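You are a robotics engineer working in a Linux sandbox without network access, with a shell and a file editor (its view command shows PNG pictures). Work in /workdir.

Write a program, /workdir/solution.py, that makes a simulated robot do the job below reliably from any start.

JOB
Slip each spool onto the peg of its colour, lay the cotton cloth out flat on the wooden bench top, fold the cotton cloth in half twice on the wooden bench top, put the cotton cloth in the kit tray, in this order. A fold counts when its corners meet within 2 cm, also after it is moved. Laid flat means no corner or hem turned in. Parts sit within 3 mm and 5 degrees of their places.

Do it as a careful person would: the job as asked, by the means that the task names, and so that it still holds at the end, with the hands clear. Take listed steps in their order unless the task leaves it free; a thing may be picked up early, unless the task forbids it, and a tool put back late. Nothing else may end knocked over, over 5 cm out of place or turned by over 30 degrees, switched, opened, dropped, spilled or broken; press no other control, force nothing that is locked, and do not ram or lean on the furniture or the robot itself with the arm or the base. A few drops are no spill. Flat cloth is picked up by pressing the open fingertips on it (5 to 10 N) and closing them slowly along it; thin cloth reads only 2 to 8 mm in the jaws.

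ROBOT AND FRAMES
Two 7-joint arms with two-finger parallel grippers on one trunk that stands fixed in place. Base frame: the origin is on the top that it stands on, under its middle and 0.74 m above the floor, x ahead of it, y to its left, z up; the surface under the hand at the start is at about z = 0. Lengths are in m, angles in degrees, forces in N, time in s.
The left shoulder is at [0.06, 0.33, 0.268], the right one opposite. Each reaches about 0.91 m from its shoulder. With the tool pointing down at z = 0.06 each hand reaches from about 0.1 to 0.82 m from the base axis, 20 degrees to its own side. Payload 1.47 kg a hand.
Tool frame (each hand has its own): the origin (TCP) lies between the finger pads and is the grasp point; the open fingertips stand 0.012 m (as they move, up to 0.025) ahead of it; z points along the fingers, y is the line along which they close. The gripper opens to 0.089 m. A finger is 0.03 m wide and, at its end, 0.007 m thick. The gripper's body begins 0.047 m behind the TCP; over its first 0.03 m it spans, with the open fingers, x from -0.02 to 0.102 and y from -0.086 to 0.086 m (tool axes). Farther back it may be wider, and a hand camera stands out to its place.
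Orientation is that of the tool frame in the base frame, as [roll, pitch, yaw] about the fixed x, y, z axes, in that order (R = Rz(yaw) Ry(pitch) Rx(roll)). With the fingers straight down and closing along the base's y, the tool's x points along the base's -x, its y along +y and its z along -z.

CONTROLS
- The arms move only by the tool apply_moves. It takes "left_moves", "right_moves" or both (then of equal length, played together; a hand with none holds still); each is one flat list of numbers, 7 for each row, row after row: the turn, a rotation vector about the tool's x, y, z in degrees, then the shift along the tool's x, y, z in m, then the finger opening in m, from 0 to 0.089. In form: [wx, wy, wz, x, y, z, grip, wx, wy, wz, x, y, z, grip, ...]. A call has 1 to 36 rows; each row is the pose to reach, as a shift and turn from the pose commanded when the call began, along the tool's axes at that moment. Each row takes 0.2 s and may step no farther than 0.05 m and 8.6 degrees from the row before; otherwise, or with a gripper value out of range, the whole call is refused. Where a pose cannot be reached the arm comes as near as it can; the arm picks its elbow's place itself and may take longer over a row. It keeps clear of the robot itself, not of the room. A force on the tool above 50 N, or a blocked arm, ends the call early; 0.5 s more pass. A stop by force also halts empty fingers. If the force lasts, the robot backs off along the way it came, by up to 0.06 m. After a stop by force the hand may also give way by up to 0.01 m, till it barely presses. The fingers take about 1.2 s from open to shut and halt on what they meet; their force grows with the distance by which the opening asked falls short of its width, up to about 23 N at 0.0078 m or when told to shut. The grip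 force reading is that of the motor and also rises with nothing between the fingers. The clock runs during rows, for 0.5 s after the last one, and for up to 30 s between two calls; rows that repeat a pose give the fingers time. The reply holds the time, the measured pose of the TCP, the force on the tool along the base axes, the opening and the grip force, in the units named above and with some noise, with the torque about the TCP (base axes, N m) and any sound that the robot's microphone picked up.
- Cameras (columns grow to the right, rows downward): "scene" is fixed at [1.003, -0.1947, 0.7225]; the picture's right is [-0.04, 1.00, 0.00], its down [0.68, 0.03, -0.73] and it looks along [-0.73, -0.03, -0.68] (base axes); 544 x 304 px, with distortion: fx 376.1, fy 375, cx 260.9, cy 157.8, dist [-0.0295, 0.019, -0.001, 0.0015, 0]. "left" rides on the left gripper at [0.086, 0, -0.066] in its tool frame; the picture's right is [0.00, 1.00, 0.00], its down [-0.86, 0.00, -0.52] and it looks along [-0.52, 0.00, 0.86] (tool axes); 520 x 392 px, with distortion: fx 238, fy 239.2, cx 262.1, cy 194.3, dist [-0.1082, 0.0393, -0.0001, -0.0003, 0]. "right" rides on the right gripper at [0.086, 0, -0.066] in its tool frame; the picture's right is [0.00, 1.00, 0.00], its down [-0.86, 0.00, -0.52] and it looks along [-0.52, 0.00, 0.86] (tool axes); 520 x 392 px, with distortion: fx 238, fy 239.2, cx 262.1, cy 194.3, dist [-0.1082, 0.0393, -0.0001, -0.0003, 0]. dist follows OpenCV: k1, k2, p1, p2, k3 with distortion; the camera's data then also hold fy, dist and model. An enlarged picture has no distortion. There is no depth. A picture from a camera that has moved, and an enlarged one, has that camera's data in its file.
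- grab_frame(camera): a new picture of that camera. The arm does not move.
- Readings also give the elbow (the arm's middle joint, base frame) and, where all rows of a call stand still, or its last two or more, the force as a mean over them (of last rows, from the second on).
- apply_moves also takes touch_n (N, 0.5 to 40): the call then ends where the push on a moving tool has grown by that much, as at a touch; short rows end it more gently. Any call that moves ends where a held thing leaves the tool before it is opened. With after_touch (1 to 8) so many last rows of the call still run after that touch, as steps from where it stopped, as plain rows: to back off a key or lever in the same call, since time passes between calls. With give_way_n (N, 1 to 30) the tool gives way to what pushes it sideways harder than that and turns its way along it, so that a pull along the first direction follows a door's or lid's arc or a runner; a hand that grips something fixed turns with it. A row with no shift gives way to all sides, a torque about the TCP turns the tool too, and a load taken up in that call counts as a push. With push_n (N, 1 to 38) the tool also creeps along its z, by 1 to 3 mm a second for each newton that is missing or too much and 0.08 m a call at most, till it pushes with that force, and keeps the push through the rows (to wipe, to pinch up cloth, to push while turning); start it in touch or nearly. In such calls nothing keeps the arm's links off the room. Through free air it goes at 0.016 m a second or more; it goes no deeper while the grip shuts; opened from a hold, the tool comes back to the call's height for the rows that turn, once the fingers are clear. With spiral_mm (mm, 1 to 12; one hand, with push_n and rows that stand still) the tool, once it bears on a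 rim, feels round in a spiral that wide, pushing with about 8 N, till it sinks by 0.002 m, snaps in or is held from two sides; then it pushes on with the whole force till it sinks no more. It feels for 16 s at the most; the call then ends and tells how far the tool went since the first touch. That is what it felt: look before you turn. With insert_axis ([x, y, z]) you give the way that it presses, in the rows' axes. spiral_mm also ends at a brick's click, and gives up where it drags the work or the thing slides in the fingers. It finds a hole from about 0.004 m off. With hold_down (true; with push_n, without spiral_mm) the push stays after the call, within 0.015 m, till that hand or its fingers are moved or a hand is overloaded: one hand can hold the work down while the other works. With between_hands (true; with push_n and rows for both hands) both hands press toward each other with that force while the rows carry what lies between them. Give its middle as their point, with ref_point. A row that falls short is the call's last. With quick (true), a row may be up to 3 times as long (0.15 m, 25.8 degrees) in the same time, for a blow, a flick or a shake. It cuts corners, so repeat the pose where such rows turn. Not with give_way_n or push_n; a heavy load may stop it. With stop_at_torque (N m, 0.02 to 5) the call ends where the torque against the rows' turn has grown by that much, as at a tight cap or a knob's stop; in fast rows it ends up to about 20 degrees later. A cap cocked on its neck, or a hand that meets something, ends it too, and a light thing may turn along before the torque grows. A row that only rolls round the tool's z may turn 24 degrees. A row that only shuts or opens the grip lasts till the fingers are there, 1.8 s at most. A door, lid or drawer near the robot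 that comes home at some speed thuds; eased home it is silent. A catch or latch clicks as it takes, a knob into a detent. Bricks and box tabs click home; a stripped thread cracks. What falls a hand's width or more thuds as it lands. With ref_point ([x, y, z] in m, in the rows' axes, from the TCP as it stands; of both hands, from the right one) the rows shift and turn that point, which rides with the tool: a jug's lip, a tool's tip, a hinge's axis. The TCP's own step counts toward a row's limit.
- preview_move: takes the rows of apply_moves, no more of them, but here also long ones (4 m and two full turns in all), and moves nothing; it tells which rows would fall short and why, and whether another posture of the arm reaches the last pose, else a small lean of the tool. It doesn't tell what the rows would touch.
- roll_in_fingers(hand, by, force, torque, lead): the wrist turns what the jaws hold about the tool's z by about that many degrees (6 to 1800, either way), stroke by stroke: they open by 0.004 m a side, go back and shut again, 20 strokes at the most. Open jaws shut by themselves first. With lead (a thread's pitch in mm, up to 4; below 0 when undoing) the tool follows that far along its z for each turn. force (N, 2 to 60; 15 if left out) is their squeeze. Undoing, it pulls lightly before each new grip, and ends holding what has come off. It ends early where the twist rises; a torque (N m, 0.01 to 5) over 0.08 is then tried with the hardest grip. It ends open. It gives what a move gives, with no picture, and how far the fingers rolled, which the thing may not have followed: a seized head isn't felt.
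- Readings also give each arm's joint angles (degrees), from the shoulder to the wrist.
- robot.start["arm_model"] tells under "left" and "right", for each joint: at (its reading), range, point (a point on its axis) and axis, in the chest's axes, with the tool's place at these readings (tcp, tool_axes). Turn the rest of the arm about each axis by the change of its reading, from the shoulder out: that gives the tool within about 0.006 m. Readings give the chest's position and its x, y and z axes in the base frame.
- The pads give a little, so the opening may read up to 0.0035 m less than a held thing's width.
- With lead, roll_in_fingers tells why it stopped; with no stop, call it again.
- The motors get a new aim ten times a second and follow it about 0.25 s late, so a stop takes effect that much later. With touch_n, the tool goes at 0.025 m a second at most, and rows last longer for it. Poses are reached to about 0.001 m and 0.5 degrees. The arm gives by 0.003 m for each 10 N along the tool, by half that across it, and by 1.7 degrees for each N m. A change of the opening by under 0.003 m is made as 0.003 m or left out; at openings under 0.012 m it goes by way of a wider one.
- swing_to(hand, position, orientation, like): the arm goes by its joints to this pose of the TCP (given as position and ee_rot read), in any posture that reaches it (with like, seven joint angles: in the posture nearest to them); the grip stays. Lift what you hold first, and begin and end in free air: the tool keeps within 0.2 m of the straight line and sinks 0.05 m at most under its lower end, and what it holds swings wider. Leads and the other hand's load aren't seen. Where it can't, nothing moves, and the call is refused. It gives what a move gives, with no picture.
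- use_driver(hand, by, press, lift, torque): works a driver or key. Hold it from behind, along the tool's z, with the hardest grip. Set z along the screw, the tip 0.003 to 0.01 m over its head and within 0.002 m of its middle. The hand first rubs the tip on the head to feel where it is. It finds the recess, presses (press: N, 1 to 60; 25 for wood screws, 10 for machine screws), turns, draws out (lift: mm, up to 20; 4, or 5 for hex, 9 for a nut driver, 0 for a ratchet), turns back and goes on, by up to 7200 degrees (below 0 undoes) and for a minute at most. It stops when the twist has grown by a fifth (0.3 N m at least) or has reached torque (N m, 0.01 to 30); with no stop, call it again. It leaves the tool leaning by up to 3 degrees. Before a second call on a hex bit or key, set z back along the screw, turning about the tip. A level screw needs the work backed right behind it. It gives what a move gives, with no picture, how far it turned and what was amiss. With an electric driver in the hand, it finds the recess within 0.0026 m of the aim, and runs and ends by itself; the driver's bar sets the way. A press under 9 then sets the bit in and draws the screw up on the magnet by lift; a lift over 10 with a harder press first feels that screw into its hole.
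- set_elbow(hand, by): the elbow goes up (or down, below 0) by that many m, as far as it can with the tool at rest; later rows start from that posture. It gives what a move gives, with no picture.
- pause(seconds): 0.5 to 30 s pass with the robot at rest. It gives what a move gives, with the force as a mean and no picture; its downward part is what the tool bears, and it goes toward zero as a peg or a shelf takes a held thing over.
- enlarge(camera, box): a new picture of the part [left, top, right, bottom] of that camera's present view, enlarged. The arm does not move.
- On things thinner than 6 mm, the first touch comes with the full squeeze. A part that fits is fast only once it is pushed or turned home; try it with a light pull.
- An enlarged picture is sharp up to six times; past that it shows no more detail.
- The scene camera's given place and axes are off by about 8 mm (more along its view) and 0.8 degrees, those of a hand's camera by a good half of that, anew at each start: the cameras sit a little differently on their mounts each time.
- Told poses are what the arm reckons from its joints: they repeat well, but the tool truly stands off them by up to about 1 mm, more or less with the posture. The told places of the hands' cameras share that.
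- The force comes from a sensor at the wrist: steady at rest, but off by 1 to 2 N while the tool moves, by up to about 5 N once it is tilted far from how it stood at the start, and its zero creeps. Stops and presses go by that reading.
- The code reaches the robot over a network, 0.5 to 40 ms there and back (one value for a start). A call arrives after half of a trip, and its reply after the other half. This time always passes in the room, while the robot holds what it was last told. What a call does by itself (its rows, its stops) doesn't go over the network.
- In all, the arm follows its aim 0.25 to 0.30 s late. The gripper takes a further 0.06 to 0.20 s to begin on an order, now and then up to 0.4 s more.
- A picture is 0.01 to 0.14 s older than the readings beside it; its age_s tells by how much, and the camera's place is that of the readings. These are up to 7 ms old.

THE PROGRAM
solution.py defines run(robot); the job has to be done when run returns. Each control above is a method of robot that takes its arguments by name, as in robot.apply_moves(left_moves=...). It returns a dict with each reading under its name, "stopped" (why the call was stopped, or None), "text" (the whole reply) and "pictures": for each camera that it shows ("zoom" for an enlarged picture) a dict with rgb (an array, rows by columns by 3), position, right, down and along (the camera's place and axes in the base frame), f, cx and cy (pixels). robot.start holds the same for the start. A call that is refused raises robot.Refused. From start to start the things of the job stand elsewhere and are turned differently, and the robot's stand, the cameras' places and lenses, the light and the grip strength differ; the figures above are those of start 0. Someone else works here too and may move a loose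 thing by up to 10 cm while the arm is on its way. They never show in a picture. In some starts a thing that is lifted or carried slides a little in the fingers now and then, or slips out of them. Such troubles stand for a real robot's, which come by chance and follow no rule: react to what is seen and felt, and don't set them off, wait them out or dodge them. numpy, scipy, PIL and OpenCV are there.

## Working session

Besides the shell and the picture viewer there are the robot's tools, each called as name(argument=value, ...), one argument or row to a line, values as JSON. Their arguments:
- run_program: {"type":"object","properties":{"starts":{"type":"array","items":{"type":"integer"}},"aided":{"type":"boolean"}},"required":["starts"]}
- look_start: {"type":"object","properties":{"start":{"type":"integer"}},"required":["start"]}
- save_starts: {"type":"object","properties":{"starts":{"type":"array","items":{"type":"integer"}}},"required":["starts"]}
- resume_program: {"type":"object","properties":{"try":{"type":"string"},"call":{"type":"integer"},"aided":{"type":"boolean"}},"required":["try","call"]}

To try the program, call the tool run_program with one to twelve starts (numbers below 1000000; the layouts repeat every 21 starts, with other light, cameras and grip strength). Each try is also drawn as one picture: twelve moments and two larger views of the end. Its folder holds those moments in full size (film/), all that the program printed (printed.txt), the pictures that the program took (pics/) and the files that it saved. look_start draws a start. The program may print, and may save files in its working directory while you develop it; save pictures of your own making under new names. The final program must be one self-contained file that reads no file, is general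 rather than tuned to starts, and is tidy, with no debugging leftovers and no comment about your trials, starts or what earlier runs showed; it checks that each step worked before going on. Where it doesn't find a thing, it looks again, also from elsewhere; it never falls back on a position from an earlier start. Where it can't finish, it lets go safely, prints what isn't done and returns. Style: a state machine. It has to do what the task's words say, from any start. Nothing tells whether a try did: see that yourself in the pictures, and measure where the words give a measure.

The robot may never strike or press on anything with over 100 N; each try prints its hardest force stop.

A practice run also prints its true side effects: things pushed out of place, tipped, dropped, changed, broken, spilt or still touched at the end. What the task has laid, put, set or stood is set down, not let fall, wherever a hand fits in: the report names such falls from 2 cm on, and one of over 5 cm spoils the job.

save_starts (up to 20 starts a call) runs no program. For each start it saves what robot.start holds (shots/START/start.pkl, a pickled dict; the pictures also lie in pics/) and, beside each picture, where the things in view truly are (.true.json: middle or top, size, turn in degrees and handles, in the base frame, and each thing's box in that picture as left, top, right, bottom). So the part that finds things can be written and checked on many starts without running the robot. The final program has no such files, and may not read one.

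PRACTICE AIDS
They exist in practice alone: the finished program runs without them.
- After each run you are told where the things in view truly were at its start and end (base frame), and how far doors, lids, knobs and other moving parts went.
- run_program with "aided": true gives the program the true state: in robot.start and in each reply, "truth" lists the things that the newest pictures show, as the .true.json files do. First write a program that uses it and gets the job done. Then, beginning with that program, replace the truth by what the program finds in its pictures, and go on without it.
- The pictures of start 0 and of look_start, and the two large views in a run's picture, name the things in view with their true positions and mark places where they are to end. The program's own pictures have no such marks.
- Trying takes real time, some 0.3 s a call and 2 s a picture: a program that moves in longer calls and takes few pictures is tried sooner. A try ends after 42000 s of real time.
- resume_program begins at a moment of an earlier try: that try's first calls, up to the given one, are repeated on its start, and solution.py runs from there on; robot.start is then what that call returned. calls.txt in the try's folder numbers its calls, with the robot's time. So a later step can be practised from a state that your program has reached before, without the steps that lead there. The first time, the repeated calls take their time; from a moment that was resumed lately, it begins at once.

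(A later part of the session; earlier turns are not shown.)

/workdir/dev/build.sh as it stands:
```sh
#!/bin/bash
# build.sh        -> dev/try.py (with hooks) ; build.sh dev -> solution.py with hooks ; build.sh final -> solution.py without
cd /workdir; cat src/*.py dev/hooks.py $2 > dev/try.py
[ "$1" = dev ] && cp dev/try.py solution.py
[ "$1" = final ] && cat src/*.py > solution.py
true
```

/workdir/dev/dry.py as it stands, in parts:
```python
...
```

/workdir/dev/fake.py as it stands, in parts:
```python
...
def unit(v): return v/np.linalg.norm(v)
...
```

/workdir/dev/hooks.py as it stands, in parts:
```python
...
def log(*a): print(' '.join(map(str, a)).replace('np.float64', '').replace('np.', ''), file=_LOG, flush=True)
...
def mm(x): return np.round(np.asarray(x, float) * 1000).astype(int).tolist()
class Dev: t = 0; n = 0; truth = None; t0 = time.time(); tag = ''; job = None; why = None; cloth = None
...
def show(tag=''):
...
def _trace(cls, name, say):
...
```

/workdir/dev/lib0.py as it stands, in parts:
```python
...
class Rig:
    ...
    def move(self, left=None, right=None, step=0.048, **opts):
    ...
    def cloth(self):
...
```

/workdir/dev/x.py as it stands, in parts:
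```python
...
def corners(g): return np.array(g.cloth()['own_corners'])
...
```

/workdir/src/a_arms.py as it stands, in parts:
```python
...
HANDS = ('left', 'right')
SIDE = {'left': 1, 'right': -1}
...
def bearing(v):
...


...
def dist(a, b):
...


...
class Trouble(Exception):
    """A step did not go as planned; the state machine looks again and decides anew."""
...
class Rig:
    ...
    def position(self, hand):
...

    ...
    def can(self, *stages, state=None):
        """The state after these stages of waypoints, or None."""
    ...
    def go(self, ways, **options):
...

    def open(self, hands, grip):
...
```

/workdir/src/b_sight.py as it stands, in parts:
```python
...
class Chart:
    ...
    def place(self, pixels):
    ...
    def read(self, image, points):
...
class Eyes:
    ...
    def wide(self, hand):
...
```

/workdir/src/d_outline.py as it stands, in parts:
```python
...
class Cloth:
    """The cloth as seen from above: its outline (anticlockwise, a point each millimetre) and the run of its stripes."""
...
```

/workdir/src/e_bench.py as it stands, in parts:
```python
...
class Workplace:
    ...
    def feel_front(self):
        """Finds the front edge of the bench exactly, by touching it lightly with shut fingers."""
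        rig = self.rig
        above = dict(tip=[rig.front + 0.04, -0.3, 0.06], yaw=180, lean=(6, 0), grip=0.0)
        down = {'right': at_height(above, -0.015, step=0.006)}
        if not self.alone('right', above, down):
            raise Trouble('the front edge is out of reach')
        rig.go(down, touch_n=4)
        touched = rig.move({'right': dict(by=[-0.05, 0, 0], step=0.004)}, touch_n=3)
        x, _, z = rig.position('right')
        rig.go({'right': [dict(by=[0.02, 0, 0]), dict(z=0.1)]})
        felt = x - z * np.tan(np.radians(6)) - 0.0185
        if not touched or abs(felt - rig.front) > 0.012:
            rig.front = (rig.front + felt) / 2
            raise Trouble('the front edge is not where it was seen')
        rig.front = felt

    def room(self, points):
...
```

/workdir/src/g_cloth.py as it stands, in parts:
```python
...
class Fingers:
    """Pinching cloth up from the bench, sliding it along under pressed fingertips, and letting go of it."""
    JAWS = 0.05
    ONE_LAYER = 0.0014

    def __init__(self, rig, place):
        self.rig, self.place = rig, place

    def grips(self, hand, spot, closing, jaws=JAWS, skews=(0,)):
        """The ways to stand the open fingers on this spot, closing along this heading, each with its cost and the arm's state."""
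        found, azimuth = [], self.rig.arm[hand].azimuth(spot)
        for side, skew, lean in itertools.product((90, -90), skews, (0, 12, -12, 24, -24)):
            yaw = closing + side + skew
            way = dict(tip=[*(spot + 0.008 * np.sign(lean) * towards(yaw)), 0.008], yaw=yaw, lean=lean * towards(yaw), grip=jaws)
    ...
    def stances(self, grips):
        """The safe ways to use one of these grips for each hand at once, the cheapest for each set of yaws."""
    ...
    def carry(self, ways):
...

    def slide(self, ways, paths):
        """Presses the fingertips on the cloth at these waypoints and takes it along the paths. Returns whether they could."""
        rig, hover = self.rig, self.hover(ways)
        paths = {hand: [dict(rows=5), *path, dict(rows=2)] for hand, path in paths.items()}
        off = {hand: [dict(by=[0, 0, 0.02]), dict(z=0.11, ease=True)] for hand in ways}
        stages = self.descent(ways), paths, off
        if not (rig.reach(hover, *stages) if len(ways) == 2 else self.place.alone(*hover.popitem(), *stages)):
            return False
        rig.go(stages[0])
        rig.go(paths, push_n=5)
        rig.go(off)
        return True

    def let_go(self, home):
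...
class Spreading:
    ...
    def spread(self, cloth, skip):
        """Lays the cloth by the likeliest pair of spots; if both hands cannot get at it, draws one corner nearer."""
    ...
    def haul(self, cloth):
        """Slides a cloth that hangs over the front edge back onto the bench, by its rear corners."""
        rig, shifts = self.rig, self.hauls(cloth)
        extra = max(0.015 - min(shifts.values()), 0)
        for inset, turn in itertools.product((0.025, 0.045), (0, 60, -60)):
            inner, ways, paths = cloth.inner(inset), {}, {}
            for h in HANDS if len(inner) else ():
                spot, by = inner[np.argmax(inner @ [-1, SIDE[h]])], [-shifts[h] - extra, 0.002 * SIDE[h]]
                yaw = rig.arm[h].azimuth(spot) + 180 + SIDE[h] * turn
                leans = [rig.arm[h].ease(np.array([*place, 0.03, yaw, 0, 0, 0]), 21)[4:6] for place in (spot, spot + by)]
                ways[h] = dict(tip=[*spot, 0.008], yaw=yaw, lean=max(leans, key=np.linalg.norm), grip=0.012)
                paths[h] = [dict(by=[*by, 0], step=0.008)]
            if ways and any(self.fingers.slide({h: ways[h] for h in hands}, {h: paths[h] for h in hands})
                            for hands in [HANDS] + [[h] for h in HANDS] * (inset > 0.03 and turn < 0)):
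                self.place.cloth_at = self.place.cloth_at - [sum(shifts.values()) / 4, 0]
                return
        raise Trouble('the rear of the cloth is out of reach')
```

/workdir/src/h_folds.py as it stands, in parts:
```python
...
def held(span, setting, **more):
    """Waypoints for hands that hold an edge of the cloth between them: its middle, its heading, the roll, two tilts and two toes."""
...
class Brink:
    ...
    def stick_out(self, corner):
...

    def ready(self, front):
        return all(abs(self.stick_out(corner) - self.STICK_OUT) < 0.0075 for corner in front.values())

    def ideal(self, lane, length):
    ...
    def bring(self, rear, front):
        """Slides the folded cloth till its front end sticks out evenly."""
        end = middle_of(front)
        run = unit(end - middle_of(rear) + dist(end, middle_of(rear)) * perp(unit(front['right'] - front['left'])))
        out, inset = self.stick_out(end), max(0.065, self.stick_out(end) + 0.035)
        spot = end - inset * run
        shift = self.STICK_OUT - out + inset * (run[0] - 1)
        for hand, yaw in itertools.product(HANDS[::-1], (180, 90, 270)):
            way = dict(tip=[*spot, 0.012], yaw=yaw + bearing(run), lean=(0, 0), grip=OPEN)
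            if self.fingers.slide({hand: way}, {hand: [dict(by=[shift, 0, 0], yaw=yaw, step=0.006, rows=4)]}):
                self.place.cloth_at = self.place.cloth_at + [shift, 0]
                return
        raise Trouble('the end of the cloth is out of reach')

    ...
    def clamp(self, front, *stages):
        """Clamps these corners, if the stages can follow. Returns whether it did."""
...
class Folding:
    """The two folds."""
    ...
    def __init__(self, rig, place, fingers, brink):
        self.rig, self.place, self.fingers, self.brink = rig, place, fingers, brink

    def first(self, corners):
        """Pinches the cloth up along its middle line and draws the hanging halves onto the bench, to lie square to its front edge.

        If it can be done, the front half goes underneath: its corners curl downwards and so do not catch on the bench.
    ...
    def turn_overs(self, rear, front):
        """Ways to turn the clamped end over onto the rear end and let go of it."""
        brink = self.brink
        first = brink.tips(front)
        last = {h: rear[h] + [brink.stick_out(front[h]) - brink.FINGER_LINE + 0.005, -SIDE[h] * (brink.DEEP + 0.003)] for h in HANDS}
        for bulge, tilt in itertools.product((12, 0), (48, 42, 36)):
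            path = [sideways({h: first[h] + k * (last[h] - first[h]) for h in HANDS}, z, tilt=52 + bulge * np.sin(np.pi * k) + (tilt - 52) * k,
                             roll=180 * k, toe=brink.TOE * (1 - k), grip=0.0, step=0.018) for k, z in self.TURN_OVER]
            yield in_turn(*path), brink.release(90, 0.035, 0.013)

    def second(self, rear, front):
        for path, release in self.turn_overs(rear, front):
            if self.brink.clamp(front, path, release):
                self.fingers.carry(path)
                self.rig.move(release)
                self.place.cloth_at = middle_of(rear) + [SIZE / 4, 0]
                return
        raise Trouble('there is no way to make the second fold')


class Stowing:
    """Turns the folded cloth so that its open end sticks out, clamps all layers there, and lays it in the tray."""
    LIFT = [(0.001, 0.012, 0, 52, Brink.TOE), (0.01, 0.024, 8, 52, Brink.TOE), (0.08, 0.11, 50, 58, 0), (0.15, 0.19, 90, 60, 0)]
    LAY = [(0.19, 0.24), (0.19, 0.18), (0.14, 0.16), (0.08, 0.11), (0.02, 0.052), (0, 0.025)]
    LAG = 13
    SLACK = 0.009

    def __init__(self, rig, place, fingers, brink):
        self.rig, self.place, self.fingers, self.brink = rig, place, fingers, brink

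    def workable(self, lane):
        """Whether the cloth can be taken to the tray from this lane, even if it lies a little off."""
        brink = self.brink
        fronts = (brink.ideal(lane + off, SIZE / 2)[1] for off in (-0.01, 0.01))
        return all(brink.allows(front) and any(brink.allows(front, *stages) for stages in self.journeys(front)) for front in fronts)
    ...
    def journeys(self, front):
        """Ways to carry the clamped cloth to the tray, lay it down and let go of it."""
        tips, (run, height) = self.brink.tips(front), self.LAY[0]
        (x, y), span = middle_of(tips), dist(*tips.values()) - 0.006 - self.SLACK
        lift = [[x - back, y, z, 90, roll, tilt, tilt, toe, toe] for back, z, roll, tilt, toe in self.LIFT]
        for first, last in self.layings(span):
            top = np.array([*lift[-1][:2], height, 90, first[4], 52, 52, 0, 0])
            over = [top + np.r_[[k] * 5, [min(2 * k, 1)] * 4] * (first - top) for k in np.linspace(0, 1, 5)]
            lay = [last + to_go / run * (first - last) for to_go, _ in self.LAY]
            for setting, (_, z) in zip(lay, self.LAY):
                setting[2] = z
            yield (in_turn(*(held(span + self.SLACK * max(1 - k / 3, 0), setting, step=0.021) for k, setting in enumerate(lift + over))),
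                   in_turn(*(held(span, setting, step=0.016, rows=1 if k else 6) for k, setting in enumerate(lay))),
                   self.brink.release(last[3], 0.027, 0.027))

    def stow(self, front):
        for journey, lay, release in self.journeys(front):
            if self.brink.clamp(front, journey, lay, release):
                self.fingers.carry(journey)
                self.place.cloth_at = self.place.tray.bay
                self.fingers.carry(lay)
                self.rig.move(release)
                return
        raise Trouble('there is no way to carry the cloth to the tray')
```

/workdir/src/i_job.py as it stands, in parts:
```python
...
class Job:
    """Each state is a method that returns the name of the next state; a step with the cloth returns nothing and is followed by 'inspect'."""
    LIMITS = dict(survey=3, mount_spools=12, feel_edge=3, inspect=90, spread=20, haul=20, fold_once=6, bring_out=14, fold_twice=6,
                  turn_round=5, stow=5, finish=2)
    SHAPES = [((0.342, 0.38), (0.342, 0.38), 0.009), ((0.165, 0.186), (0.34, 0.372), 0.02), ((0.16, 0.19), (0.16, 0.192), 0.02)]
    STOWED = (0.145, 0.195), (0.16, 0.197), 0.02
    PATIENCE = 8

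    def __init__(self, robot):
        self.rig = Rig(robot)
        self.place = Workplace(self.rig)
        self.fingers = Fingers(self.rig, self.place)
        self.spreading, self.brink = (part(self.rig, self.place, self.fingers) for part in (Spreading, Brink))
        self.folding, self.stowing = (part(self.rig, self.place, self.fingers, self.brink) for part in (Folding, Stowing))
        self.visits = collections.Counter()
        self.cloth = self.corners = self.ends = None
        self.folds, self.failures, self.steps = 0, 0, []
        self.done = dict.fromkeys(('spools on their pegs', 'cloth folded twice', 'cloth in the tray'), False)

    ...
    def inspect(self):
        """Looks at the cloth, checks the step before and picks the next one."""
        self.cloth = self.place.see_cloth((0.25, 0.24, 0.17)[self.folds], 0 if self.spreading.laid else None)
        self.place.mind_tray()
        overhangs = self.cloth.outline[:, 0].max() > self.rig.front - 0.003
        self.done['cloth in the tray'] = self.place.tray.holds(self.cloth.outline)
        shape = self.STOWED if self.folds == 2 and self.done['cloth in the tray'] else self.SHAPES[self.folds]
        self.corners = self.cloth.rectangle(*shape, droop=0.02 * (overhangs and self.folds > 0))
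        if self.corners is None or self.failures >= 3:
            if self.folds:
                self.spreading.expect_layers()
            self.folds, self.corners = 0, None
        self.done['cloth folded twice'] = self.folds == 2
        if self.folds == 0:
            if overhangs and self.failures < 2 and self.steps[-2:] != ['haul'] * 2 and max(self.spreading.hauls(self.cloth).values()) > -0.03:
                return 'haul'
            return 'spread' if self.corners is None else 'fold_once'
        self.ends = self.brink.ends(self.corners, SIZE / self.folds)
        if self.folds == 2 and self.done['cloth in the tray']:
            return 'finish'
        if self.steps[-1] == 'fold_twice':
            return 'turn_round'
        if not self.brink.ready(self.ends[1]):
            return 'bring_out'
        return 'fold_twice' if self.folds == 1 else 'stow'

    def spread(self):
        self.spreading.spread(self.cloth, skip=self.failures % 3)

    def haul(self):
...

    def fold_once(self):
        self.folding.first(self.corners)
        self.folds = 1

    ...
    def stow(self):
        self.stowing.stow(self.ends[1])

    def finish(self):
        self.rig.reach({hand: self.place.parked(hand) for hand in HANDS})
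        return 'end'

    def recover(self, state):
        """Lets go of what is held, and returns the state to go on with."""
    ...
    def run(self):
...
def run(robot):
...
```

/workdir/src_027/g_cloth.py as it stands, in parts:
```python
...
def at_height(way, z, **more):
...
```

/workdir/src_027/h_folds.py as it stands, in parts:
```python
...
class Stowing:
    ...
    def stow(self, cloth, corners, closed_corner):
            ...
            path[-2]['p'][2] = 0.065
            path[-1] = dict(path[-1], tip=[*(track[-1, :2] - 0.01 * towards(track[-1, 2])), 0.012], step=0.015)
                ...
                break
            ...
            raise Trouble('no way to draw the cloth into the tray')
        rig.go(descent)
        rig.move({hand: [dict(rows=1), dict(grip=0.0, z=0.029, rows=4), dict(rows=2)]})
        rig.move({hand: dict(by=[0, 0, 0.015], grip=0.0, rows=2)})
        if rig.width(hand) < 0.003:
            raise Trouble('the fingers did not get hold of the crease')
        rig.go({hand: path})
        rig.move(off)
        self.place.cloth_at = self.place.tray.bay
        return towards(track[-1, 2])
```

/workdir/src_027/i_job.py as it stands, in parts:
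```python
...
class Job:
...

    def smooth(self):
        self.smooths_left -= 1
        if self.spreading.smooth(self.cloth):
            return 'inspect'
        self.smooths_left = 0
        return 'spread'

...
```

```bash
cd /workdir; python3 - <<'E'
import re
def sub(path, old, new):
    s = open(path).read(); assert s.count(old) == 1, (path, old[:60], s.count(old)); open(path, 'w').write(s.replace(old, new))

# feel_front
sub('src/e_bench.py', '''        rig.go(down, touch_n=4)
        touched = rig.move({'right': dict(by=[-0.05, 0, 0], step=0.004)}, touch_n=3)
        x, _, z = rig.position('right')
        rig.go({'right': [dict(by=[0.02, 0, 0]), dict(z=0.1)]})
        felt = x - z * np.tan(np.radians(6)) - 0.0185
        if not touched or abs(felt - rig.front) > 0.012:
            rig.front = (rig.front + felt) / 2
            raise Trouble('the front edge is not where it was seen')
        rig.front = felt
''', '''        if rig.move(down, touch_n=4):
            rig.front += 0.035
            raise Trouble('the bench reaches further than expected')
        touched = rig.move({'right': dict(by=[-0.05, 0, 0], step=0.004)}, touch_n=3)
        x, _, z = rig.position('right')
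        rig.go({'right': [dict(by=[0.02, 0, 0]), dict(z=0.1)]})
        expected, rig.front = rig.front, x - z * np.tan(np.radians(6)) - 0.0185
        if not touched or abs(rig.front - expected) > 0.012:
            raise Trouble('the front edge is not where it was expected')
''')

# slide with a glide, stroke
sub('src/g_cloth.py', '''    def slide(self, ways, paths):
        """Presses the fingertips on the cloth at these waypoints and takes it along the paths. Returns whether they could."""
        rig, hover = self.rig, self.hover(ways)
        paths = {hand: [dict(rows=5), *path, dict(rows=2)] for hand, path in paths.items()}
        off = {hand: [dict(by=[0, 0, 0.02]), dict(z=0.11, ease=True)] for hand in ways}
        stages = self.descent(ways), paths, off
''', '''    def slide(self, ways, paths, glides=None):
        """Presses the fingertips on the cloth at these waypoints and takes it along the paths. Returns whether they could.

        Glides are made first, just above the cloth.
        """
        rig, hover = self.rig, self.hover(ways)
        descent = {hand: own + (glides[hand] if glides else []) for hand, own in self.descent(ways).items()}
        paths = {hand: [dict(rows=5), *path, dict(rows=2)] for hand, path in paths.items()}
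        off = {hand: [dict(by=[0, 0, 0.02]), dict(z=0.11, ease=True)] for hand in ways}
        stages = descent, paths, off
''')
sub('src/g_cloth.py', '''        rig.go(stages[0])
        rig.go(paths, push_n=5)
        rig.go(off)
        return True
''', '''        rig.go(descent)
        rig.go(paths, push_n=5)
        rig.go(off)
        return True

    def stroke(self, corners, centre, height, pull=0.0):
        """Strokes a corner for each of these hands outwards, presses it down and pulls it this far. Returns whether they could."""
        out = {h: unit(corner - centre) for h, corner in corners.items()}
        grips = {h: sorted(self.grips(h, corners[h] - 0.038 * out[h], bearing(out[h]) + 90, 0.0), key=lambda grip: grip.cost) for h in out}
        glides, paths = ({h: [dict(by=[*(length * out[h]), 0], step=step)] for h in out} for length, step in ((0.028, 0.01), (pull, 0.003)))
        choices = self.stances(grips) if len(out) == 2 else ({h: grip.way} for h in out for grip in grips[h])
        return any(self.slide({h: at_height(way, height) for h, way in ways.items()}, paths, glides) for ways in choices)
''')
sub('src/g_cloth.py', '''        raise Trouble('the rear of the cloth is out of reach')
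''', '''        raise Trouble('the rear of the cloth is out of reach')

    def smooth(self, corners):
        """Strokes the curl out of the corners, two at a time. Those of the shorter diagonal are drawn apart, to square the cloth."""
        long, short = sorted((corners[::2], corners[1::2]), key=lambda ends: -dist(*ends))
        for ends, pull in ((long, 0.0), (short, min((dist(*long) - dist(*short)) / 3, 0.008))):
            ends = sorted(ends, key=lambda corner: -corner[1])
            if not self.fingers.stroke(dict(zip(HANDS, ends)), corners.mean(0), 0.008, pull):
                for corner in ends:
                    any(self.fingers.stroke({hand: corner}, corners.mean(0), 0.008) for hand in HANDS[::-1])
''')

# brink
sub('src/h_folds.py', '''    def ready(self, front):
        return all(abs(self.stick_out(corner) - self.STICK_OUT) < 0.0075 for corner in front.values())
''', '''    def ready(self, front, tries):
        """Whether both corners stick out far enough, and not too far. An end that stays slanted is accepted after a few tries."""
        return all(-0.0075 < self.stick_out(corner) - self.STICK_OUT < 0.0075 + 0.005 * tries for corner in front.values())
''')
sub('src/h_folds.py', '''        shift = self.STICK_OUT - out + inset * (run[0] - 1)
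''', '''        slant = abs((front['left'] - front['right']) @ run)
        shift = self.STICK_OUT + max(slant / 2 - 0.004, 0) - out + inset * (run[0] - 1)
''')
sub('src/h_folds.py', '''brink.FINGER_LINE + 0.005, -SIDE[h]''', '''brink.FINGER_LINE + 0.002, -SIDE[h]''')
sub('src/h_folds.py', '''    def second(self, rear, front):
        for path, release in self.turn_overs(rear, front):
            if self.brink.clamp(front, path, release):
                self.fingers.carry(path)
                self.rig.move(release)
''', '''    def dragged(self, corner):
        """How far forward this corner of the lower half has been dragged, as the right hand sees it shortly before landing."""
        with contextlib.suppress(Trouble):
            for seen in Cloth(self.place.eyes.wide('right'), corner, 0.075).corners():
                if seen.clean > 0.2 and dist(seen.place, corner) < 0.03:
                    return np.clip(seen.place[0] - corner[0], -0.005, 0.022)
        return 0.003

    def second(self, rear, front):
        for path, release in self.turn_overs(rear, front):
            if self.brink.clamp(front, path, release):
                self.fingers.carry({h: own[:-2] for h, own in path.items()})
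                landings = [{h: [dict(way, by=[shift, 0, 0]) for way in own[-2:]] for h, own in path.items()}
                            for shift in (self.dragged(rear['right']), 0)]
                self.fingers.carry(landings[0] if self.rig.can(landings[0], release) else landings[1])
                self.rig.move(release)
''')
# stow
sub('src/h_folds.py', "    SLACK = 0.009\n", "")
sub('src/h_folds.py', "- 0.006 - self.SLACK", "- 0.006")
sub('src/h_folds.py', "held(span + self.SLACK * max(1 - k / 3, 0), setting, step=0.021) for k, setting in enumerate(lift + over)", "held(span, setting, step=0.021) for setting in lift + over")
sub('src/h_folds.py', '''        self.rig, self.place, self.fingers, self.brink = rig, place, fingers, brink

    def workable(self, lane):
        """Whether the cloth can be taken''', '''        self.rig, self.place, self.fingers, self.brink = rig, place, fingers, brink
        self.loose_corners = None

    def workable(self, lane):
        """Whether the cloth can be taken''')
sub('src/h_folds.py', '''                self.fingers.carry(lay)
                self.rig.move(release)
                return
        raise Trouble('there is no way to carry the cloth to the tray')
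''', '''                self.fingers.carry(lay)
                self.loose_corners = self.rig.position('left')[:2]
                self.rig.move(release)
                return
        raise Trouble('there is no way to carry the cloth to the tray')

    def pat(self, corners):
        """Strokes down the four corners of the cloth, which the finger drawn out from under them may have bent up."""
        corner = min(corners, key=lambda corner: dist(corner, self.loose_corners))
        any(self.fingers.stroke({hand: corner}, corners.mean(0), 0.022) for hand in HANDS)
''')
# job
sub('src/i_job.py', "feel_edge=3, inspect=90, spread=20, haul=20, fold_once=6, bring_out=14, fold_twice=6,\n                  turn_round=5, stow=5, finish=2)",
 "feel_edge=6, inspect=110, spread=20, haul=20, smooth=8, fold_once=6, bring_out=20,\n                  fold_twice=6, turn_round=5, stow=5, pat=5, finish=2)")
sub('src/i_job.py', "        self.folds, self.failures, self.steps = 0, 0, []\n", "        self.folds, self.failures, self.steps, self.untidy = 0, 0, [], True\n")
sub('src/i_job.py', "return 'spread' if self.corners is None else 'fold_once'", "return 'spread' if self.corners is None else 'smooth' if self.untidy else 'fold_once'")
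sub('src/i_job.py', "            return 'finish'\n", "            return 'pat' if self.untidy else 'finish'\n")
sub('src/i_job.py', "self.brink.ready(self.ends[1])", "self.brink.ready(self.ends[1], tries=self.steps[-2:].count('bring_out'))")
sub('src/i_job.py', '''    def spread(self):
        self.spreading''', '''    def spread(self):
        self.untidy = True
        self.spreading''')
sub('src/i_job.py', '''    def fold_once(self):
''', '''    def smooth(self):
        self.untidy = False
        self.spreading.smooth(self.corners)

    def fold_once(self):
''')
sub('src/i_job.py', '''        self.stowing.stow(self.ends[1])
''', '''        self.stowing.stow(self.ends[1])
        self.untidy = True

    def pat(self):
        self.untidy = False
        self.stowing.pat(self.corners)
''')
E
cat >> dev/hooks.py <<'E'
_trace(Fingers, 'stroke', lambda s, r, corners, centre, height, pull=0.0: (r, {h: mm(c) for h, c in corners.items()}, 'pull', mm(pull), '' if r else Dev.why))
def _dragged(self, corner, f=Folding.dragged):
    r = f(self, corner); log('DRAGGED', mm(corner), round(float(r) * 1000, 1)); show('k=.82'); return r
Folding.dragged = _dragged
_carry_b = Fingers.carry
def _carry3(self, ways):
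    _carry_b(self, ways)
    if Dev.tag == 'fold_twice' and len(ways['left']) == 2 and type(self.rig.robot).__name__ != 'Fake':
        self.place.eyes.wide('right'); show('clamp' if 'by' not in ways['left'][0] else 'landed')
Fingers.carry = _carry3
E
cat dev/dryall.sh; cat dev/fake.py | head -150
```

```text
#!/bin/bash
cd /workdir; echo ${@:-$(seq 0 20)} | tr ' ' '\n' | xargs -P 2 -I{} sh -c 'python3 dev/dry.py {} 2>&1 | tail -3' | sort -n
# kinematic stand-in for the robot with a crude renderer and a scripted cloth, to catch errors offline
import pickle,numpy as np,json,glob,os,sys,cv2
from scipy.spatial.transform import Rotation
from world import world
WOOD=np.array([205.,171,140]); HANDS=('left','right')
def tinted(t,g): return WOOD*g*np.exp([t[0],0,t[1]])
def tw(a): return np.array([np.cos(np.radians(a)),np.sin(np.radians(a))])
def perp(v): return np.array([-v[1],v[0]])
def unit(v): return v/np.linalg.norm(v)
class Fake:
    class Refused(Exception): pass
    def __init__(s,n,ns):
        s.start=pickle.load(open(f'/workdir/shots/{n}/start.pkl','rb')); s.ns=ns; s.w=w=world(n); s.rng=np.random.default_rng(n)
        s.r=dict(s.start); s.r['pictures']={}
        s.arm={h:ns['Arm'](h,s.start['arm_model'][h],np.array(s.start['chest position'])) for h in HANDS}
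        t=cv2.GaussianBlur(s.rng.normal(size=(1200,1200)).astype(np.float32),(0,0),2.0); s.tex=1+0.035*t/t.std()
        u=tw(w['yaw']); v=perp(u); s.cols=list(ns['COLOURS'].values())
        s.pegs=[w['tray']+0.1275*v+a*u for a in (.09,.03,-.03,-.09)]
        sp=[]
        for p in w['spools']:
            if all(np.linalg.norm(np.subtract(p,q))>0.02 for q in sp): sp.append(np.array(p))
        s.lying={3:float(os.environ['TOPPLE'])} if os.environ.get('TOPPLE') else {}; s.spools=sp; s.held={h:None for h in HANDS}; s.lays=0; s.closed={}
        c=np.array(w['cloth']['own_corners'])[:,:2]; s.hem(c[2],c[3],0.13); s.log=[]
    def hem(s,a,b,depth):
        e=unit(b-a); n=perp(e); s.poly=np.array([a,b,b+n*0.06,(a+b)/2+n*depth*0.8,a+n*0.06]); s.origin=(a+b)/2; s.e=e
    def rect(s,c,t,L,W,e,origin):
        p=perp(t); s.poly=np.array([c+t*L/2*i+p*W/2*j for i,j in ((1,-1),(1,1),(-1,1),(-1,-1))]); s.e=e; s.origin=origin
    def R(s,h): return Rotation.from_euler('xyz',s.r[h+'_ee_rot'],degrees=True).as_matrix()
    def P(s,h): return np.array(s.r[h+'_position'])
    def _set(s,h,p,R,q):
        s.r[h+'_position']=list(p); s.r[h+'_ee_rot']=list(Rotation.from_matrix(R).as_euler('xyz',degrees=True)); s.r[h+'_joint angles']=list(q)
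    def swing_to(s,hand,position,orientation,like):
        s._set(hand,position,Rotation.from_euler('xyz',orientation,degrees=True).as_matrix(),like); s.r['time_s']=round(s.r['time_s']+3.5,1); return dict(s.r)
    def apply_moves(s,left_moves=None,right_moves=None,**o):
        tag=s.ns['Dev'].tag; before={h:(s.P(h),s.R(h)) for h in HANDS}; released=[]
        if left_moves and right_moves: assert len(left_moves)==len(right_moves)
        for h,m in (('left',left_moves),('right',right_moves)):
            if m is None: continue
            m=np.array(m).reshape(-1,7); p0=s.P(h); R0=s.R(h); q=np.array(s.r[h+'_joint angles']); pp,Rp=p0,R0; assert len(m)<=36
            if tag=='spread' and h=='left' and o.get('touch_n',9)<2: m=m.copy(); d=np.linalg.norm(p0-s.P('right')); m[:,3:6]*=(0.329-d)/(0.345-d)
            for row in m:
                p=p0+R0@row[3:6]; R=R0@Rotation.from_rotvec(row[:3],degrees=True).as_matrix()
                assert np.linalg.norm(p-pp)<=0.05 and s.ns['turn_between'](R,Rp)<=8.6,('row too long',np.linalg.norm(p-pp),s.ns['turn_between'](R,Rp))
                q2=s.arm[h].inverse(q,p,R,steps=30); q=q if q2 is None else q2; pp,Rp=p,R
            s._set(h,p,R,q); g=m[-1,6]; pad=(p+0.012*R[:,2])
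            if g==0 and s.held[h] is None:
                k=[i for i,x in enumerate(s.spools) if np.linalg.norm(x-pad[:2])<0.01]
                s.held[h]=k[0] if k and tag=='mount_spools' else 'cloth'; s.closed[h]=pad[:2]
            elif g>0.01 and s.held[h] is not None:
                if s.held[h]=='cloth': released.append(h)
                else: s.spools[s.held[h]]=(before[h][0]+0.012*before[h][1][:,2])[:2]; s.lying.pop(s.held[h],0)
                s.held[h]=None
            s.r[h+'_width']=g if s.held[h] is None else 0.004 if s.held[h]=='cloth' else 0.033; s.r[h+'_gripper_force']=22 if g==0 else 0
            if 'push_n' in o and tag in ('haul','bring_out','turn_round') and (h=='right' or right_moves is None):
                D=R@R0.T; s.poly=(s.poly-p0[:2])@D[:2,:2].T+p[:2]; s.origin=s.poly.mean(0)
        if released:
            mid=np.mean([before[h][0][:2] for h in released],axis=0); X=np.array([1.,0])
            if tag=='spread' and len(released)==2:
                s.lays+=1; s.rect(mid+[0.009-0.325+0.1775,0],X,0.355,0.355,perp(X),mid)
                if s.lays<int(os.environ.get('LAYS',1)): p=s.poly; s.poly=np.array([p[0],p[1]-0.06*perp(X),p[1]-0.12*X,p[2],p[3]])
            elif tag=='spread':
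                a,b=s.poly[:2].copy(); d=mid-s.closed[released[0]]; near=np.linalg.norm(a-s.closed[released[0]])<np.linalg.norm(b-s.closed[released[0]])
                if near: a=a+d; b=a+unit(b-a)*min(np.linalg.norm(b-a),0.28)
                else: b=b+d; a=b+unit(a-b)*min(np.linalg.norm(b-a),0.28)
                s.hem(a,b,0.16)
            elif tag=='fold_once': s.rect(mid+[0,0.01-0.0885],X,0.355,0.177,X,mid)
            elif tag=='fold_twice' and mid[0]>s.w['front']-0.1: pass
            elif tag=='fold_twice': c=np.array([s.poly[:,0].min()+0.089,s.poly[:,1].mean()]); s.rect(c,X,0.177,0.177,X,c)
            elif tag=='stow':
                d=s.ns['Dev'].job.place.tray.bay; t=tw(s.w['yaw']); s.rect(d,t,0.177,0.177,t,d)
        if tag=='feel_edge' and o.get('touch_n')==3:
            s.r['right_position'][0]=s.w['front']+0.0196; return dict(s.r,stopped='touch')
        s.r['time_s']=round(s.r['time_s']+0.5+0.2*(len(left_moves or right_moves)//7),1); return dict(s.r)
    def pause(s,seconds): return dict(s.r)
    def camera(s,h):
        R=s.R(h); return dict(position=s.P(h)+R@[0.086,0,-0.066],right=R@[0,1,0.],down=R@[-0.8562,0,-0.5167],along=R@[-0.5167,0,0.8562],f=238.,cx=262.1,cy=194.3)
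    def render(s,c):
        X,Y=np.meshgrid((np.arange(520)-c['cx'])/c['f'],(np.arange(392)-c['cy'])/c['f']); ray=X[...,None]*c['right']+Y[...,None]*c['down']+c['along']
        k=-1/np.minimum(ray[...,2:],-1e-3); at=lambda z:c['position'][:2]+ray[...,:2]*k*(c['position'][2]-z)
        p=at(0); on=(p[...,0]<s.w['front']+0.011)&(p[...,1]>s.w['right']-0.015); q=np.where(on[...,None],p,at(-0.74)); q=((q+1.2)/0.002).astype(np.float32)
        im=cv2.remap(s.tex,q[...,0],q[...,1],cv2.INTER_LINEAR,borderMode=cv2.BORDER_WRAP)[...,None]*WOOD
        def disc(x,r,z,col):
            d=at(z)-x; im[d[...,0]**2+d[...,1]**2<r*r]=col
        for x,col in zip(s.pegs,s.cols): disc(x,0.021,0.007,tinted(col,0.5))
        p=at(0.003); inside=np.zeros(p.shape[:2],bool)
        for a,b in zip(s.poly,np.roll(s.poly,-1,0)):
            inside^=((a[1]>p[...,1])!=(b[1]>p[...,1]))&(p[...,0]<(b[0]-a[0])*(p[...,1]-a[1])/(b[1]-a[1]+1e-12)+a[0])
        inside&=p[...,0]<s.w['front']+0.021
        white=np.cos(2*np.pi*((p-s.origin)@s.e-0.0045)/0.0236)>0.75
        im[inside]=tinted((-0.45,0.65),0.55); im[inside&white]=tinted((-0.2,0.25),1.1)
        for i,x in enumerate(s.spools):
            if i in s.held.values(): continue
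            if i in s.lying:
                d=at(0.026)-x; a=tw(s.lying[i]); u,v=np.abs(d@a),np.abs(d@perp(a)); im[(u<0.021)&(v<0.017)]=tinted((-0.1,0.02),1.2); im[(u<0.0175)&(v<0.0155)]=tinted(s.cols[i],0.5); continue
            for z in (0.008,0.016,0.024,0.032,0.04): disc(x,0.015,z,tinted(s.cols[i],0.5))
            disc(x,0.017,0.048,tinted((-0.1,0.02),1.2)); disc(x,0.005,0.048,WOOD*0.3)
        return dict(c,rgb=np.clip(cv2.GaussianBlur(im,(0,0),0.6)-4,0,255).astype(np.uint8))
    def grab_frame(s,camera): return dict(stopped=None,pictures={camera:s.start['pictures']['scene'] if camera=='scene' else s.render(s.camera(camera))})
    def enlarge(s,camera,box):
        c=s.camera(camera); k=520/(box[2]-box[0])/1.07; assert min(box)>=0 and box[2]<=520 and box[3]<=392
        c.update(f=238*k,cx=260+(c['cx']-(box[0]+box[2])/2)*k,cy=196+(c['cy']-(box[1]+box[3])/2)*k); return dict(stopped=None,pictures={'zoom':s.render(c)})
def load(n,path='/workdir/solution.py'):
    os.makedirs(f'/tmp/start{n}',exist_ok=True); os.chdir(f'/tmp/start{n}')
    ns={}; exec(compile(open(path).read(),path,'exec'),ns); real=ns["_share"]; ns["hanging_depth"]=lambda *a:real(*a)*0+(0.3 if ns["Dev"].job.visits["spread"]>=int(os.environ.get("BUNCH",0)) else 0.2); return ns
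```

```bash
cd /workdir; sed -i 's/corners.mean(0), 0.022) for hand in HANDS)/corners.mean(0), 0.018) for hand in HANDS)/' src/h_folds.py; dev/build.sh; time dev/dryall.sh; grep -h -E '^(STROKE|DRAGGED)' /tmp/start{0,1,2,3,6,15}/log.txt | cut -c1-150
```

```text
                    ~~~~~^^^^^^^^^^^^^^
                    ~~~~~^^^^^^^^^^^^^^
                    ~~~~~^^^^^^^^^^^^^^
                    ~~~~~^^^^^^^^^^^^^^
                    ~~~~~^^^^^^^^^^^^^^
                    ~~~~~^^^^^^^^^^^^^^
                    ~~~~~^^^^^^^^^^^^^^
                    ~~~~~^^^^^^^^^^^^^^
                    ~~~~~^^^^^^^^^^^^^^
                    ~~~~~^^^^^^^^^^^^^^
                    ~~~~~^^^^^^^^^^^^^^
                    ~~~~~^^^^^^^^^^^^^^
                    ~~~~~^^^^^^^^^^^^^^
                    ~~~~~^^^^^^^^^^^^^^
                    ~~~~~^^^^^^^^^^^^^^
                    ~~~~~^^^^^^^^^^^^^^
                    ~~~~~^^^^^^^^^^^^^^
                    ~~~~~^^^^^^^^^^^^^^
                    ~~~~~^^^^^^^^^^^^^^
                    ~~~~~^^^^^^^^^^^^^^
                    ~~~~~^^^^^^^^^^^^^^
    print(n,''.join(short[l.split()[1]] if l.startswith('STATE') else '!' if l.startswith('TROUBLE') else 'd' if l.startswith('DRAW (True') else '' for l in L),'sim',f.r['time_s'],'cpu',round(time.time()-t),L[-1],*[l[:330] for l in L if l.startswith('TROUBLE')][:1])
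    print(n,''.join(short[l.split()[1]] if l.startswith('STATE') else '!' if l.startswith('TROUBLE') else 'd' if l.startswith('DRAW (True') else '' for l in L),'sim',f.r['time_s'],'cpu',round(time.time()-t),L[-1],*[l[:330] for l in L if l.startswith('TROUBLE')][:1])
    print(n,''.join(short[l.split()[1]] if l.startswith('STATE') else '!' if l.startswith('TROUBLE') else 'd' if l.startswith('DRAW (True') else '' for l in L),'sim',f.r['time_s'],'cpu',round(time.time()-t),L[-1],*[l[:330] for l in L if l.startswith('TROUBLE')][:1])
    print(n,''.join(short[l.split()[1]] if l.startswith('STATE') else '!' if l.startswith('TROUBLE') else 'd' if l.startswith('DRAW (True') else '' for l in L),'sim',f.r['time_s'],'cpu',round(time.time()-t),L[-1],*[l[:330] for l in L if l.startswith('TROUBLE')][:1])
    print(n,''.join(short[l.split()[1]] if l.startswith('STATE') else '!' if l.startswith('TROUBLE') else 'd' if l.startswith('DRAW (True') else '' for l in L),'sim',f.r['time_s'],'cpu',round(time.time()-t),L[-1],*[l[:330] for l in L if l.startswith('TROUBLE')][:1])
    print(n,''.join(short[l.split()[1]] if l.startswith('STATE') else '!' if l.startswith('TROUBLE') else 'd' if l.startswith('DRAW (True') else '' for l in L),'sim',f.r['time_s'],'cpu',round(time.time()-t),L[-1],*[l[:330] for l in L if l.startswith('TROUBLE')][:1])
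    print(n,''.join(short[l.split()[1]] if l.startswith('STATE') else '!' if l.startswith('TROUBLE') else 'd' if l.startswith('DRAW (True') else '' for l in L),'sim',f.r['time_s'],'cpu',round(time.time()-t),L[-1],*[l[:330] for l in L if l.startswith('TROUBLE')][:1])
    print(n,''.join(short[l.split()[1]] if l.startswith('STATE') else '!' if l.startswith('TROUBLE') else 'd' if l.startswith('DRAW (True') else '' for l in L),'sim',f.r['time_s'],'cpu',round(time.time()-t),L[-1],*[l[:330] for l in L if l.startswith('TROUBLE')][:1])
    print(n,''.join(short[l.split()[1]] if l.startswith('STATE') else '!' if l.startswith('TROUBLE') else 'd' if l.startswith('DRAW (True') else '' for l in L),'sim',f.r['time_s'],'cpu',round(time.time()-t),L[-1],*[l[:330] for l in L if l.startswith('TROUBLE')][:1])
    print(n,''.join(short[l.split()[1]] if l.startswith('STATE') else '!' if l.startswith('TROUBLE') else 'd' if l.startswith('DRAW (True') else '' for l in L),'sim',f.r['time_s'],'cpu',round(time.time()-t),L[-1],*[l[:330] for l in L if l.startswith('TROUBLE')][:1])
    print(n,''.join(short[l.split()[1]] if l.startswith('STATE') else '!' if l.startswith('TROUBLE') else 'd' if l.startswith('DRAW (True') else '' for l in L),'sim',f.r['time_s'],'cpu',round(time.time()-t),L[-1],*[l[:330] for l in L if l.startswith('TROUBLE')][:1])
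    print(n,''.join(short[l.split()[1]] if l.startswith('STATE') else '!' if l.startswith('TROUBLE') else 'd' if l.startswith('DRAW (True') else '' for l in L),'sim',f.r['time_s'],'cpu',round(time.time()-t),L[-1],*[l[:330] for l in L if l.startswith('TROUBLE')][:1])
    print(n,''.join(short[l.split()[1]] if l.startswith('STATE') else '!' if l.startswith('TROUBLE') else 'd' if l.startswith('DRAW (True') else '' for l in L),'sim',f.r['time_s'],'cpu',round(time.time()-t),L[-1],*[l[:330] for l in L if l.startswith('TROUBLE')][:1])
    print(n,''.join(short[l.split()[1]] if l.startswith('STATE') else '!' if l.startswith('TROUBLE') else 'd' if l.startswith('DRAW (True') else '' for l in L),'sim',f.r['time_s'],'cpu',round(time.time()-t),L[-1],*[l[:330] for l in L if l.startswith('TROUBLE')][:1])
    print(n,''.join(short[l.split()[1]] if l.startswith('STATE') else '!' if l.startswith('TROUBLE') else 'd' if l.startswith('DRAW (True') else '' for l in L),'sim',f.r['time_s'],'cpu',round(time.time()-t),L[-1],*[l[:330] for l in L if l.startswith('TROUBLE')][:1])
    print(n,''.join(short[l.split()[1]] if l.startswith('STATE') else '!' if l.startswith('TROUBLE') else 'd' if l.startswith('DRAW (True') else '' for l in L),'sim',f.r['time_s'],'cpu',round(time.time()-t),L[-1],*[l[:330] for l in L if l.startswith('TROUBLE')][:1])
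    print(n,''.join(short[l.split()[1]] if l.startswith('STATE') else '!' if l.startswith('TROUBLE') else 'd' if l.startswith('DRAW (True') else '' for l in L),'sim',f.r['time_s'],'cpu',round(time.time()-t),L[-1],*[l[:330] for l in L if l.startswith('TROUBLE')][:1])
    print(n,''.join(short[l.split()[1]] if l.startswith('STATE') else '!' if l.startswith('TROUBLE') else 'd' if l.startswith('DRAW (True') else '' for l in L),'sim',f.r['time_s'],'cpu',round(time.time()-t),L[-1],*[l[:330] for l in L if l.startswith('TROUBLE')][:1])
    print(n,''.join(short[l.split()[1]] if l.startswith('STATE') else '!' if l.startswith('TROUBLE') else 'd' if l.startswith('DRAW (True') else '' for l in L),'sim',f.r['time_s'],'cpu',round(time.time()-t),L[-1],*[l[:330] for l in L if l.startswith('TROUBLE')][:1])
    print(n,''.join(short[l.split()[1]] if l.startswith('STATE') else '!' if l.startswith('TROUBLE') else 'd' if l.startswith('DRAW (True') else '' for l in L),'sim',f.r['time_s'],'cpu',round(time.time()-t),L[-1],*[l[:330] for l in L if l.startswith('TROUBLE')][:1])
    print(n,''.join(short[l.split()[1]] if l.startswith('STATE') else '!' if l.startswith('TROUBLE') else 'd' if l.startswith('DRAW (True') else '' for l in L),'sim',f.r['time_s'],'cpu',round(time.time()-t),L[-1],*[l[:330] for l in L if l.startswith('TROUBLE')][:1])
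KeyError: 'smooth'
KeyError: 'smooth'
KeyError: 'smooth'
KeyError: 'smooth'
KeyError: 'smooth'
KeyError: 'smooth'
KeyError: 'smooth'
KeyError: 'smooth'
KeyError: 'smooth'
KeyError: 'smooth'
KeyError: 'smooth'
KeyError: 'smooth'
KeyError: 'smooth'
KeyError: 'smooth'
KeyError: 'smooth'
KeyError: 'smooth'
KeyError: 'smooth'
KeyError: 'smooth'
KeyError: 'smooth'
KeyError: 'smooth'
KeyError: 'smooth'
STROKE (True, {'left': [250, -200], 'right': [606, -554]}, 'pull', 0, '')
STROKE (False, {'left': [605, -200], 'right': [250, -554]}, 'pull', 0, 'IKl[580,-225,35][39,-15,0,125,0,65,0]')
STROKE (True, {'right': [605, -200]}, 'pull', 0, '')
STROKE (True, {'right': [250, -554]}, 'pull', 0, '')
DRAGGED [289, -358] -0.0
STROKE (True, {'left': [381, 163]}, 'pull', 0, '')
STROKE (True, {'left': [252, 115], 'right': [606, -239]}, 'pull', 0, '')
STROKE (False, {'left': [605, 115], 'right': [252, -239]}, 'pull', 0, rack-12)
STROKE (True, {'right': [605, 115]}, 'pull', 0, '')
STROKE (True, {'right': [252, -239]}, 'pull', 0, '')
DRAGGED [290, -148] -0.0
STROKE (True, {'left': [278, 462]}, 'pull', 0, '')
STROKE (True, {'left': [606, 40], 'right': [252, -315]}, 'pull', 0, '')
STROKE (True, {'left': [252, 40], 'right': [606, -314]}, 'pull', 0, '')
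DRAGGED [292, -148] -1.0
STROKE (True, {'left': [381, 445]}, 'pull', 0, '')
STROKE (True, {'left': [252, 100], 'right': [606, -254]}, 'pull', 0, '')
STROKE (False, {'left': [605, 100], 'right': [252, -254]}, 'pull', 0, rack-4)
STROKE (True, {'right': [605, 100]}, 'pull', 0, '')
STROKE (True, {'right': [252, -254]}, 'pull', 0, '')
DRAGGED [292, -148] -1.0
STROKE (True, {'left': [273, 448]}, 'pull', 0, '')
STROKE (False, {'left': [555, 100], 'right': [201, -254]}, 'pull', 0, 'IKr[226,-229,35][18,-15,0,125,0,65,0]')
STROKE (True, {'right': [555, 100]}, 'pull', 0, '')
STROKE (True, {'right': [201, -254]}, 'pull', 0, '')
STROKE (True, {'left': [201, 100], 'right': [555, -254]}, 'pull', 0, '')
DRAGGED [239, -208] 0.0
STROKE (True, {'left': [320, 438]}, 'pull', 0, '')
STROKE (True, {'left': [556, 55], 'right': [202, -299]}, 'pull', 0, '')
STROKE (True, {'left': [202, 55], 'right': [556, -299]}, 'pull', 0, '')
DRAGGED [242, -208] -1.0
STROKE (True, {'left': [387, 376]}, 'pull', 0, '')
real	2m58.791s
user	5m34.642s
sys	0m8.594s
```

```bash
cd /workdir; python3 - <<'E'
def sub(path, old, new):
    s = open(path).read(); assert s.count(old) == 1, (path, old[:60], s.count(old)); open(path, 'w').write(s.replace(old, new))
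sub('src/g_cloth.py', '''        grips = {h: sorted(self.grips(h, corners[h] - 0.038 * out[h], bearing(out[h]) + 90, 0.0), key=lambda grip: grip.cost) for h in out}
        glides, paths = ({h: [dict(by=[*(length * out[h]), 0], step=step)] for h in out} for length, step in ((0.028, 0.01), (pull, 0.003)))
        choices = self.stances(grips) if len(out) == 2 else ({h: grip.way} for h in out for grip in grips[h])
        return any(self.slide({h: at_height(way, height) for h, way in ways.items()}, paths, glides) for ways in choices)
''', '''        grips = {h: self.grips(h, corners[h] + (pull - 0.01) * out[h], bearing(out[h]) + 90, 0.0) for h in out}
        glides, paths = ({h: [dict(by=[*(length * out[h]), 0], step=step)] for h in out} for length, step in ((self.GLIDE, 0.01), (pull, 0.003)))
        alone = ({h: grip.way} for h in out for grip in sorted(grips[h], key=lambda grip: grip.cost))
        return any(self.slide({h: at_height(way, height, by=[*(-(self.GLIDE + pull) * out[h]), 0]) for h, way in ways.items()}, paths, glides)
                   for ways in (self.stances(grips) if len(out) == 2 else alone))
''')
sub('src/g_cloth.py', "    ONE_LAYER = 0.0014\n", "    ONE_LAYER = 0.0014\n    GLIDE = 0.028\n")
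E
grep -n "short" dev/dry.py dev/seq.py | head -5
```

```text
dev/dry.py:6:short={'survey':'V','mount_spools':'M','feel_edge':'E','inspect':'.','spread':'S','haul':'h','fold_once':'1','bring_out':'b','fold_twice':'2','turn_round':'r','stow':'T','finish':'F'}
dev/dry.py:7:print(n,''.join(short[l.split()[1]] if l.startswith('STATE') else '!' if l.startswith('TROUBLE') else 'd' if l.startswith('DRAW (True') else '' for l in L),'sim',f.r['time_s'],'cpu',round(time.time()-t),L[-1],*[l[:330] for l in L if l.startswith('TROUBLE')][:1])
```

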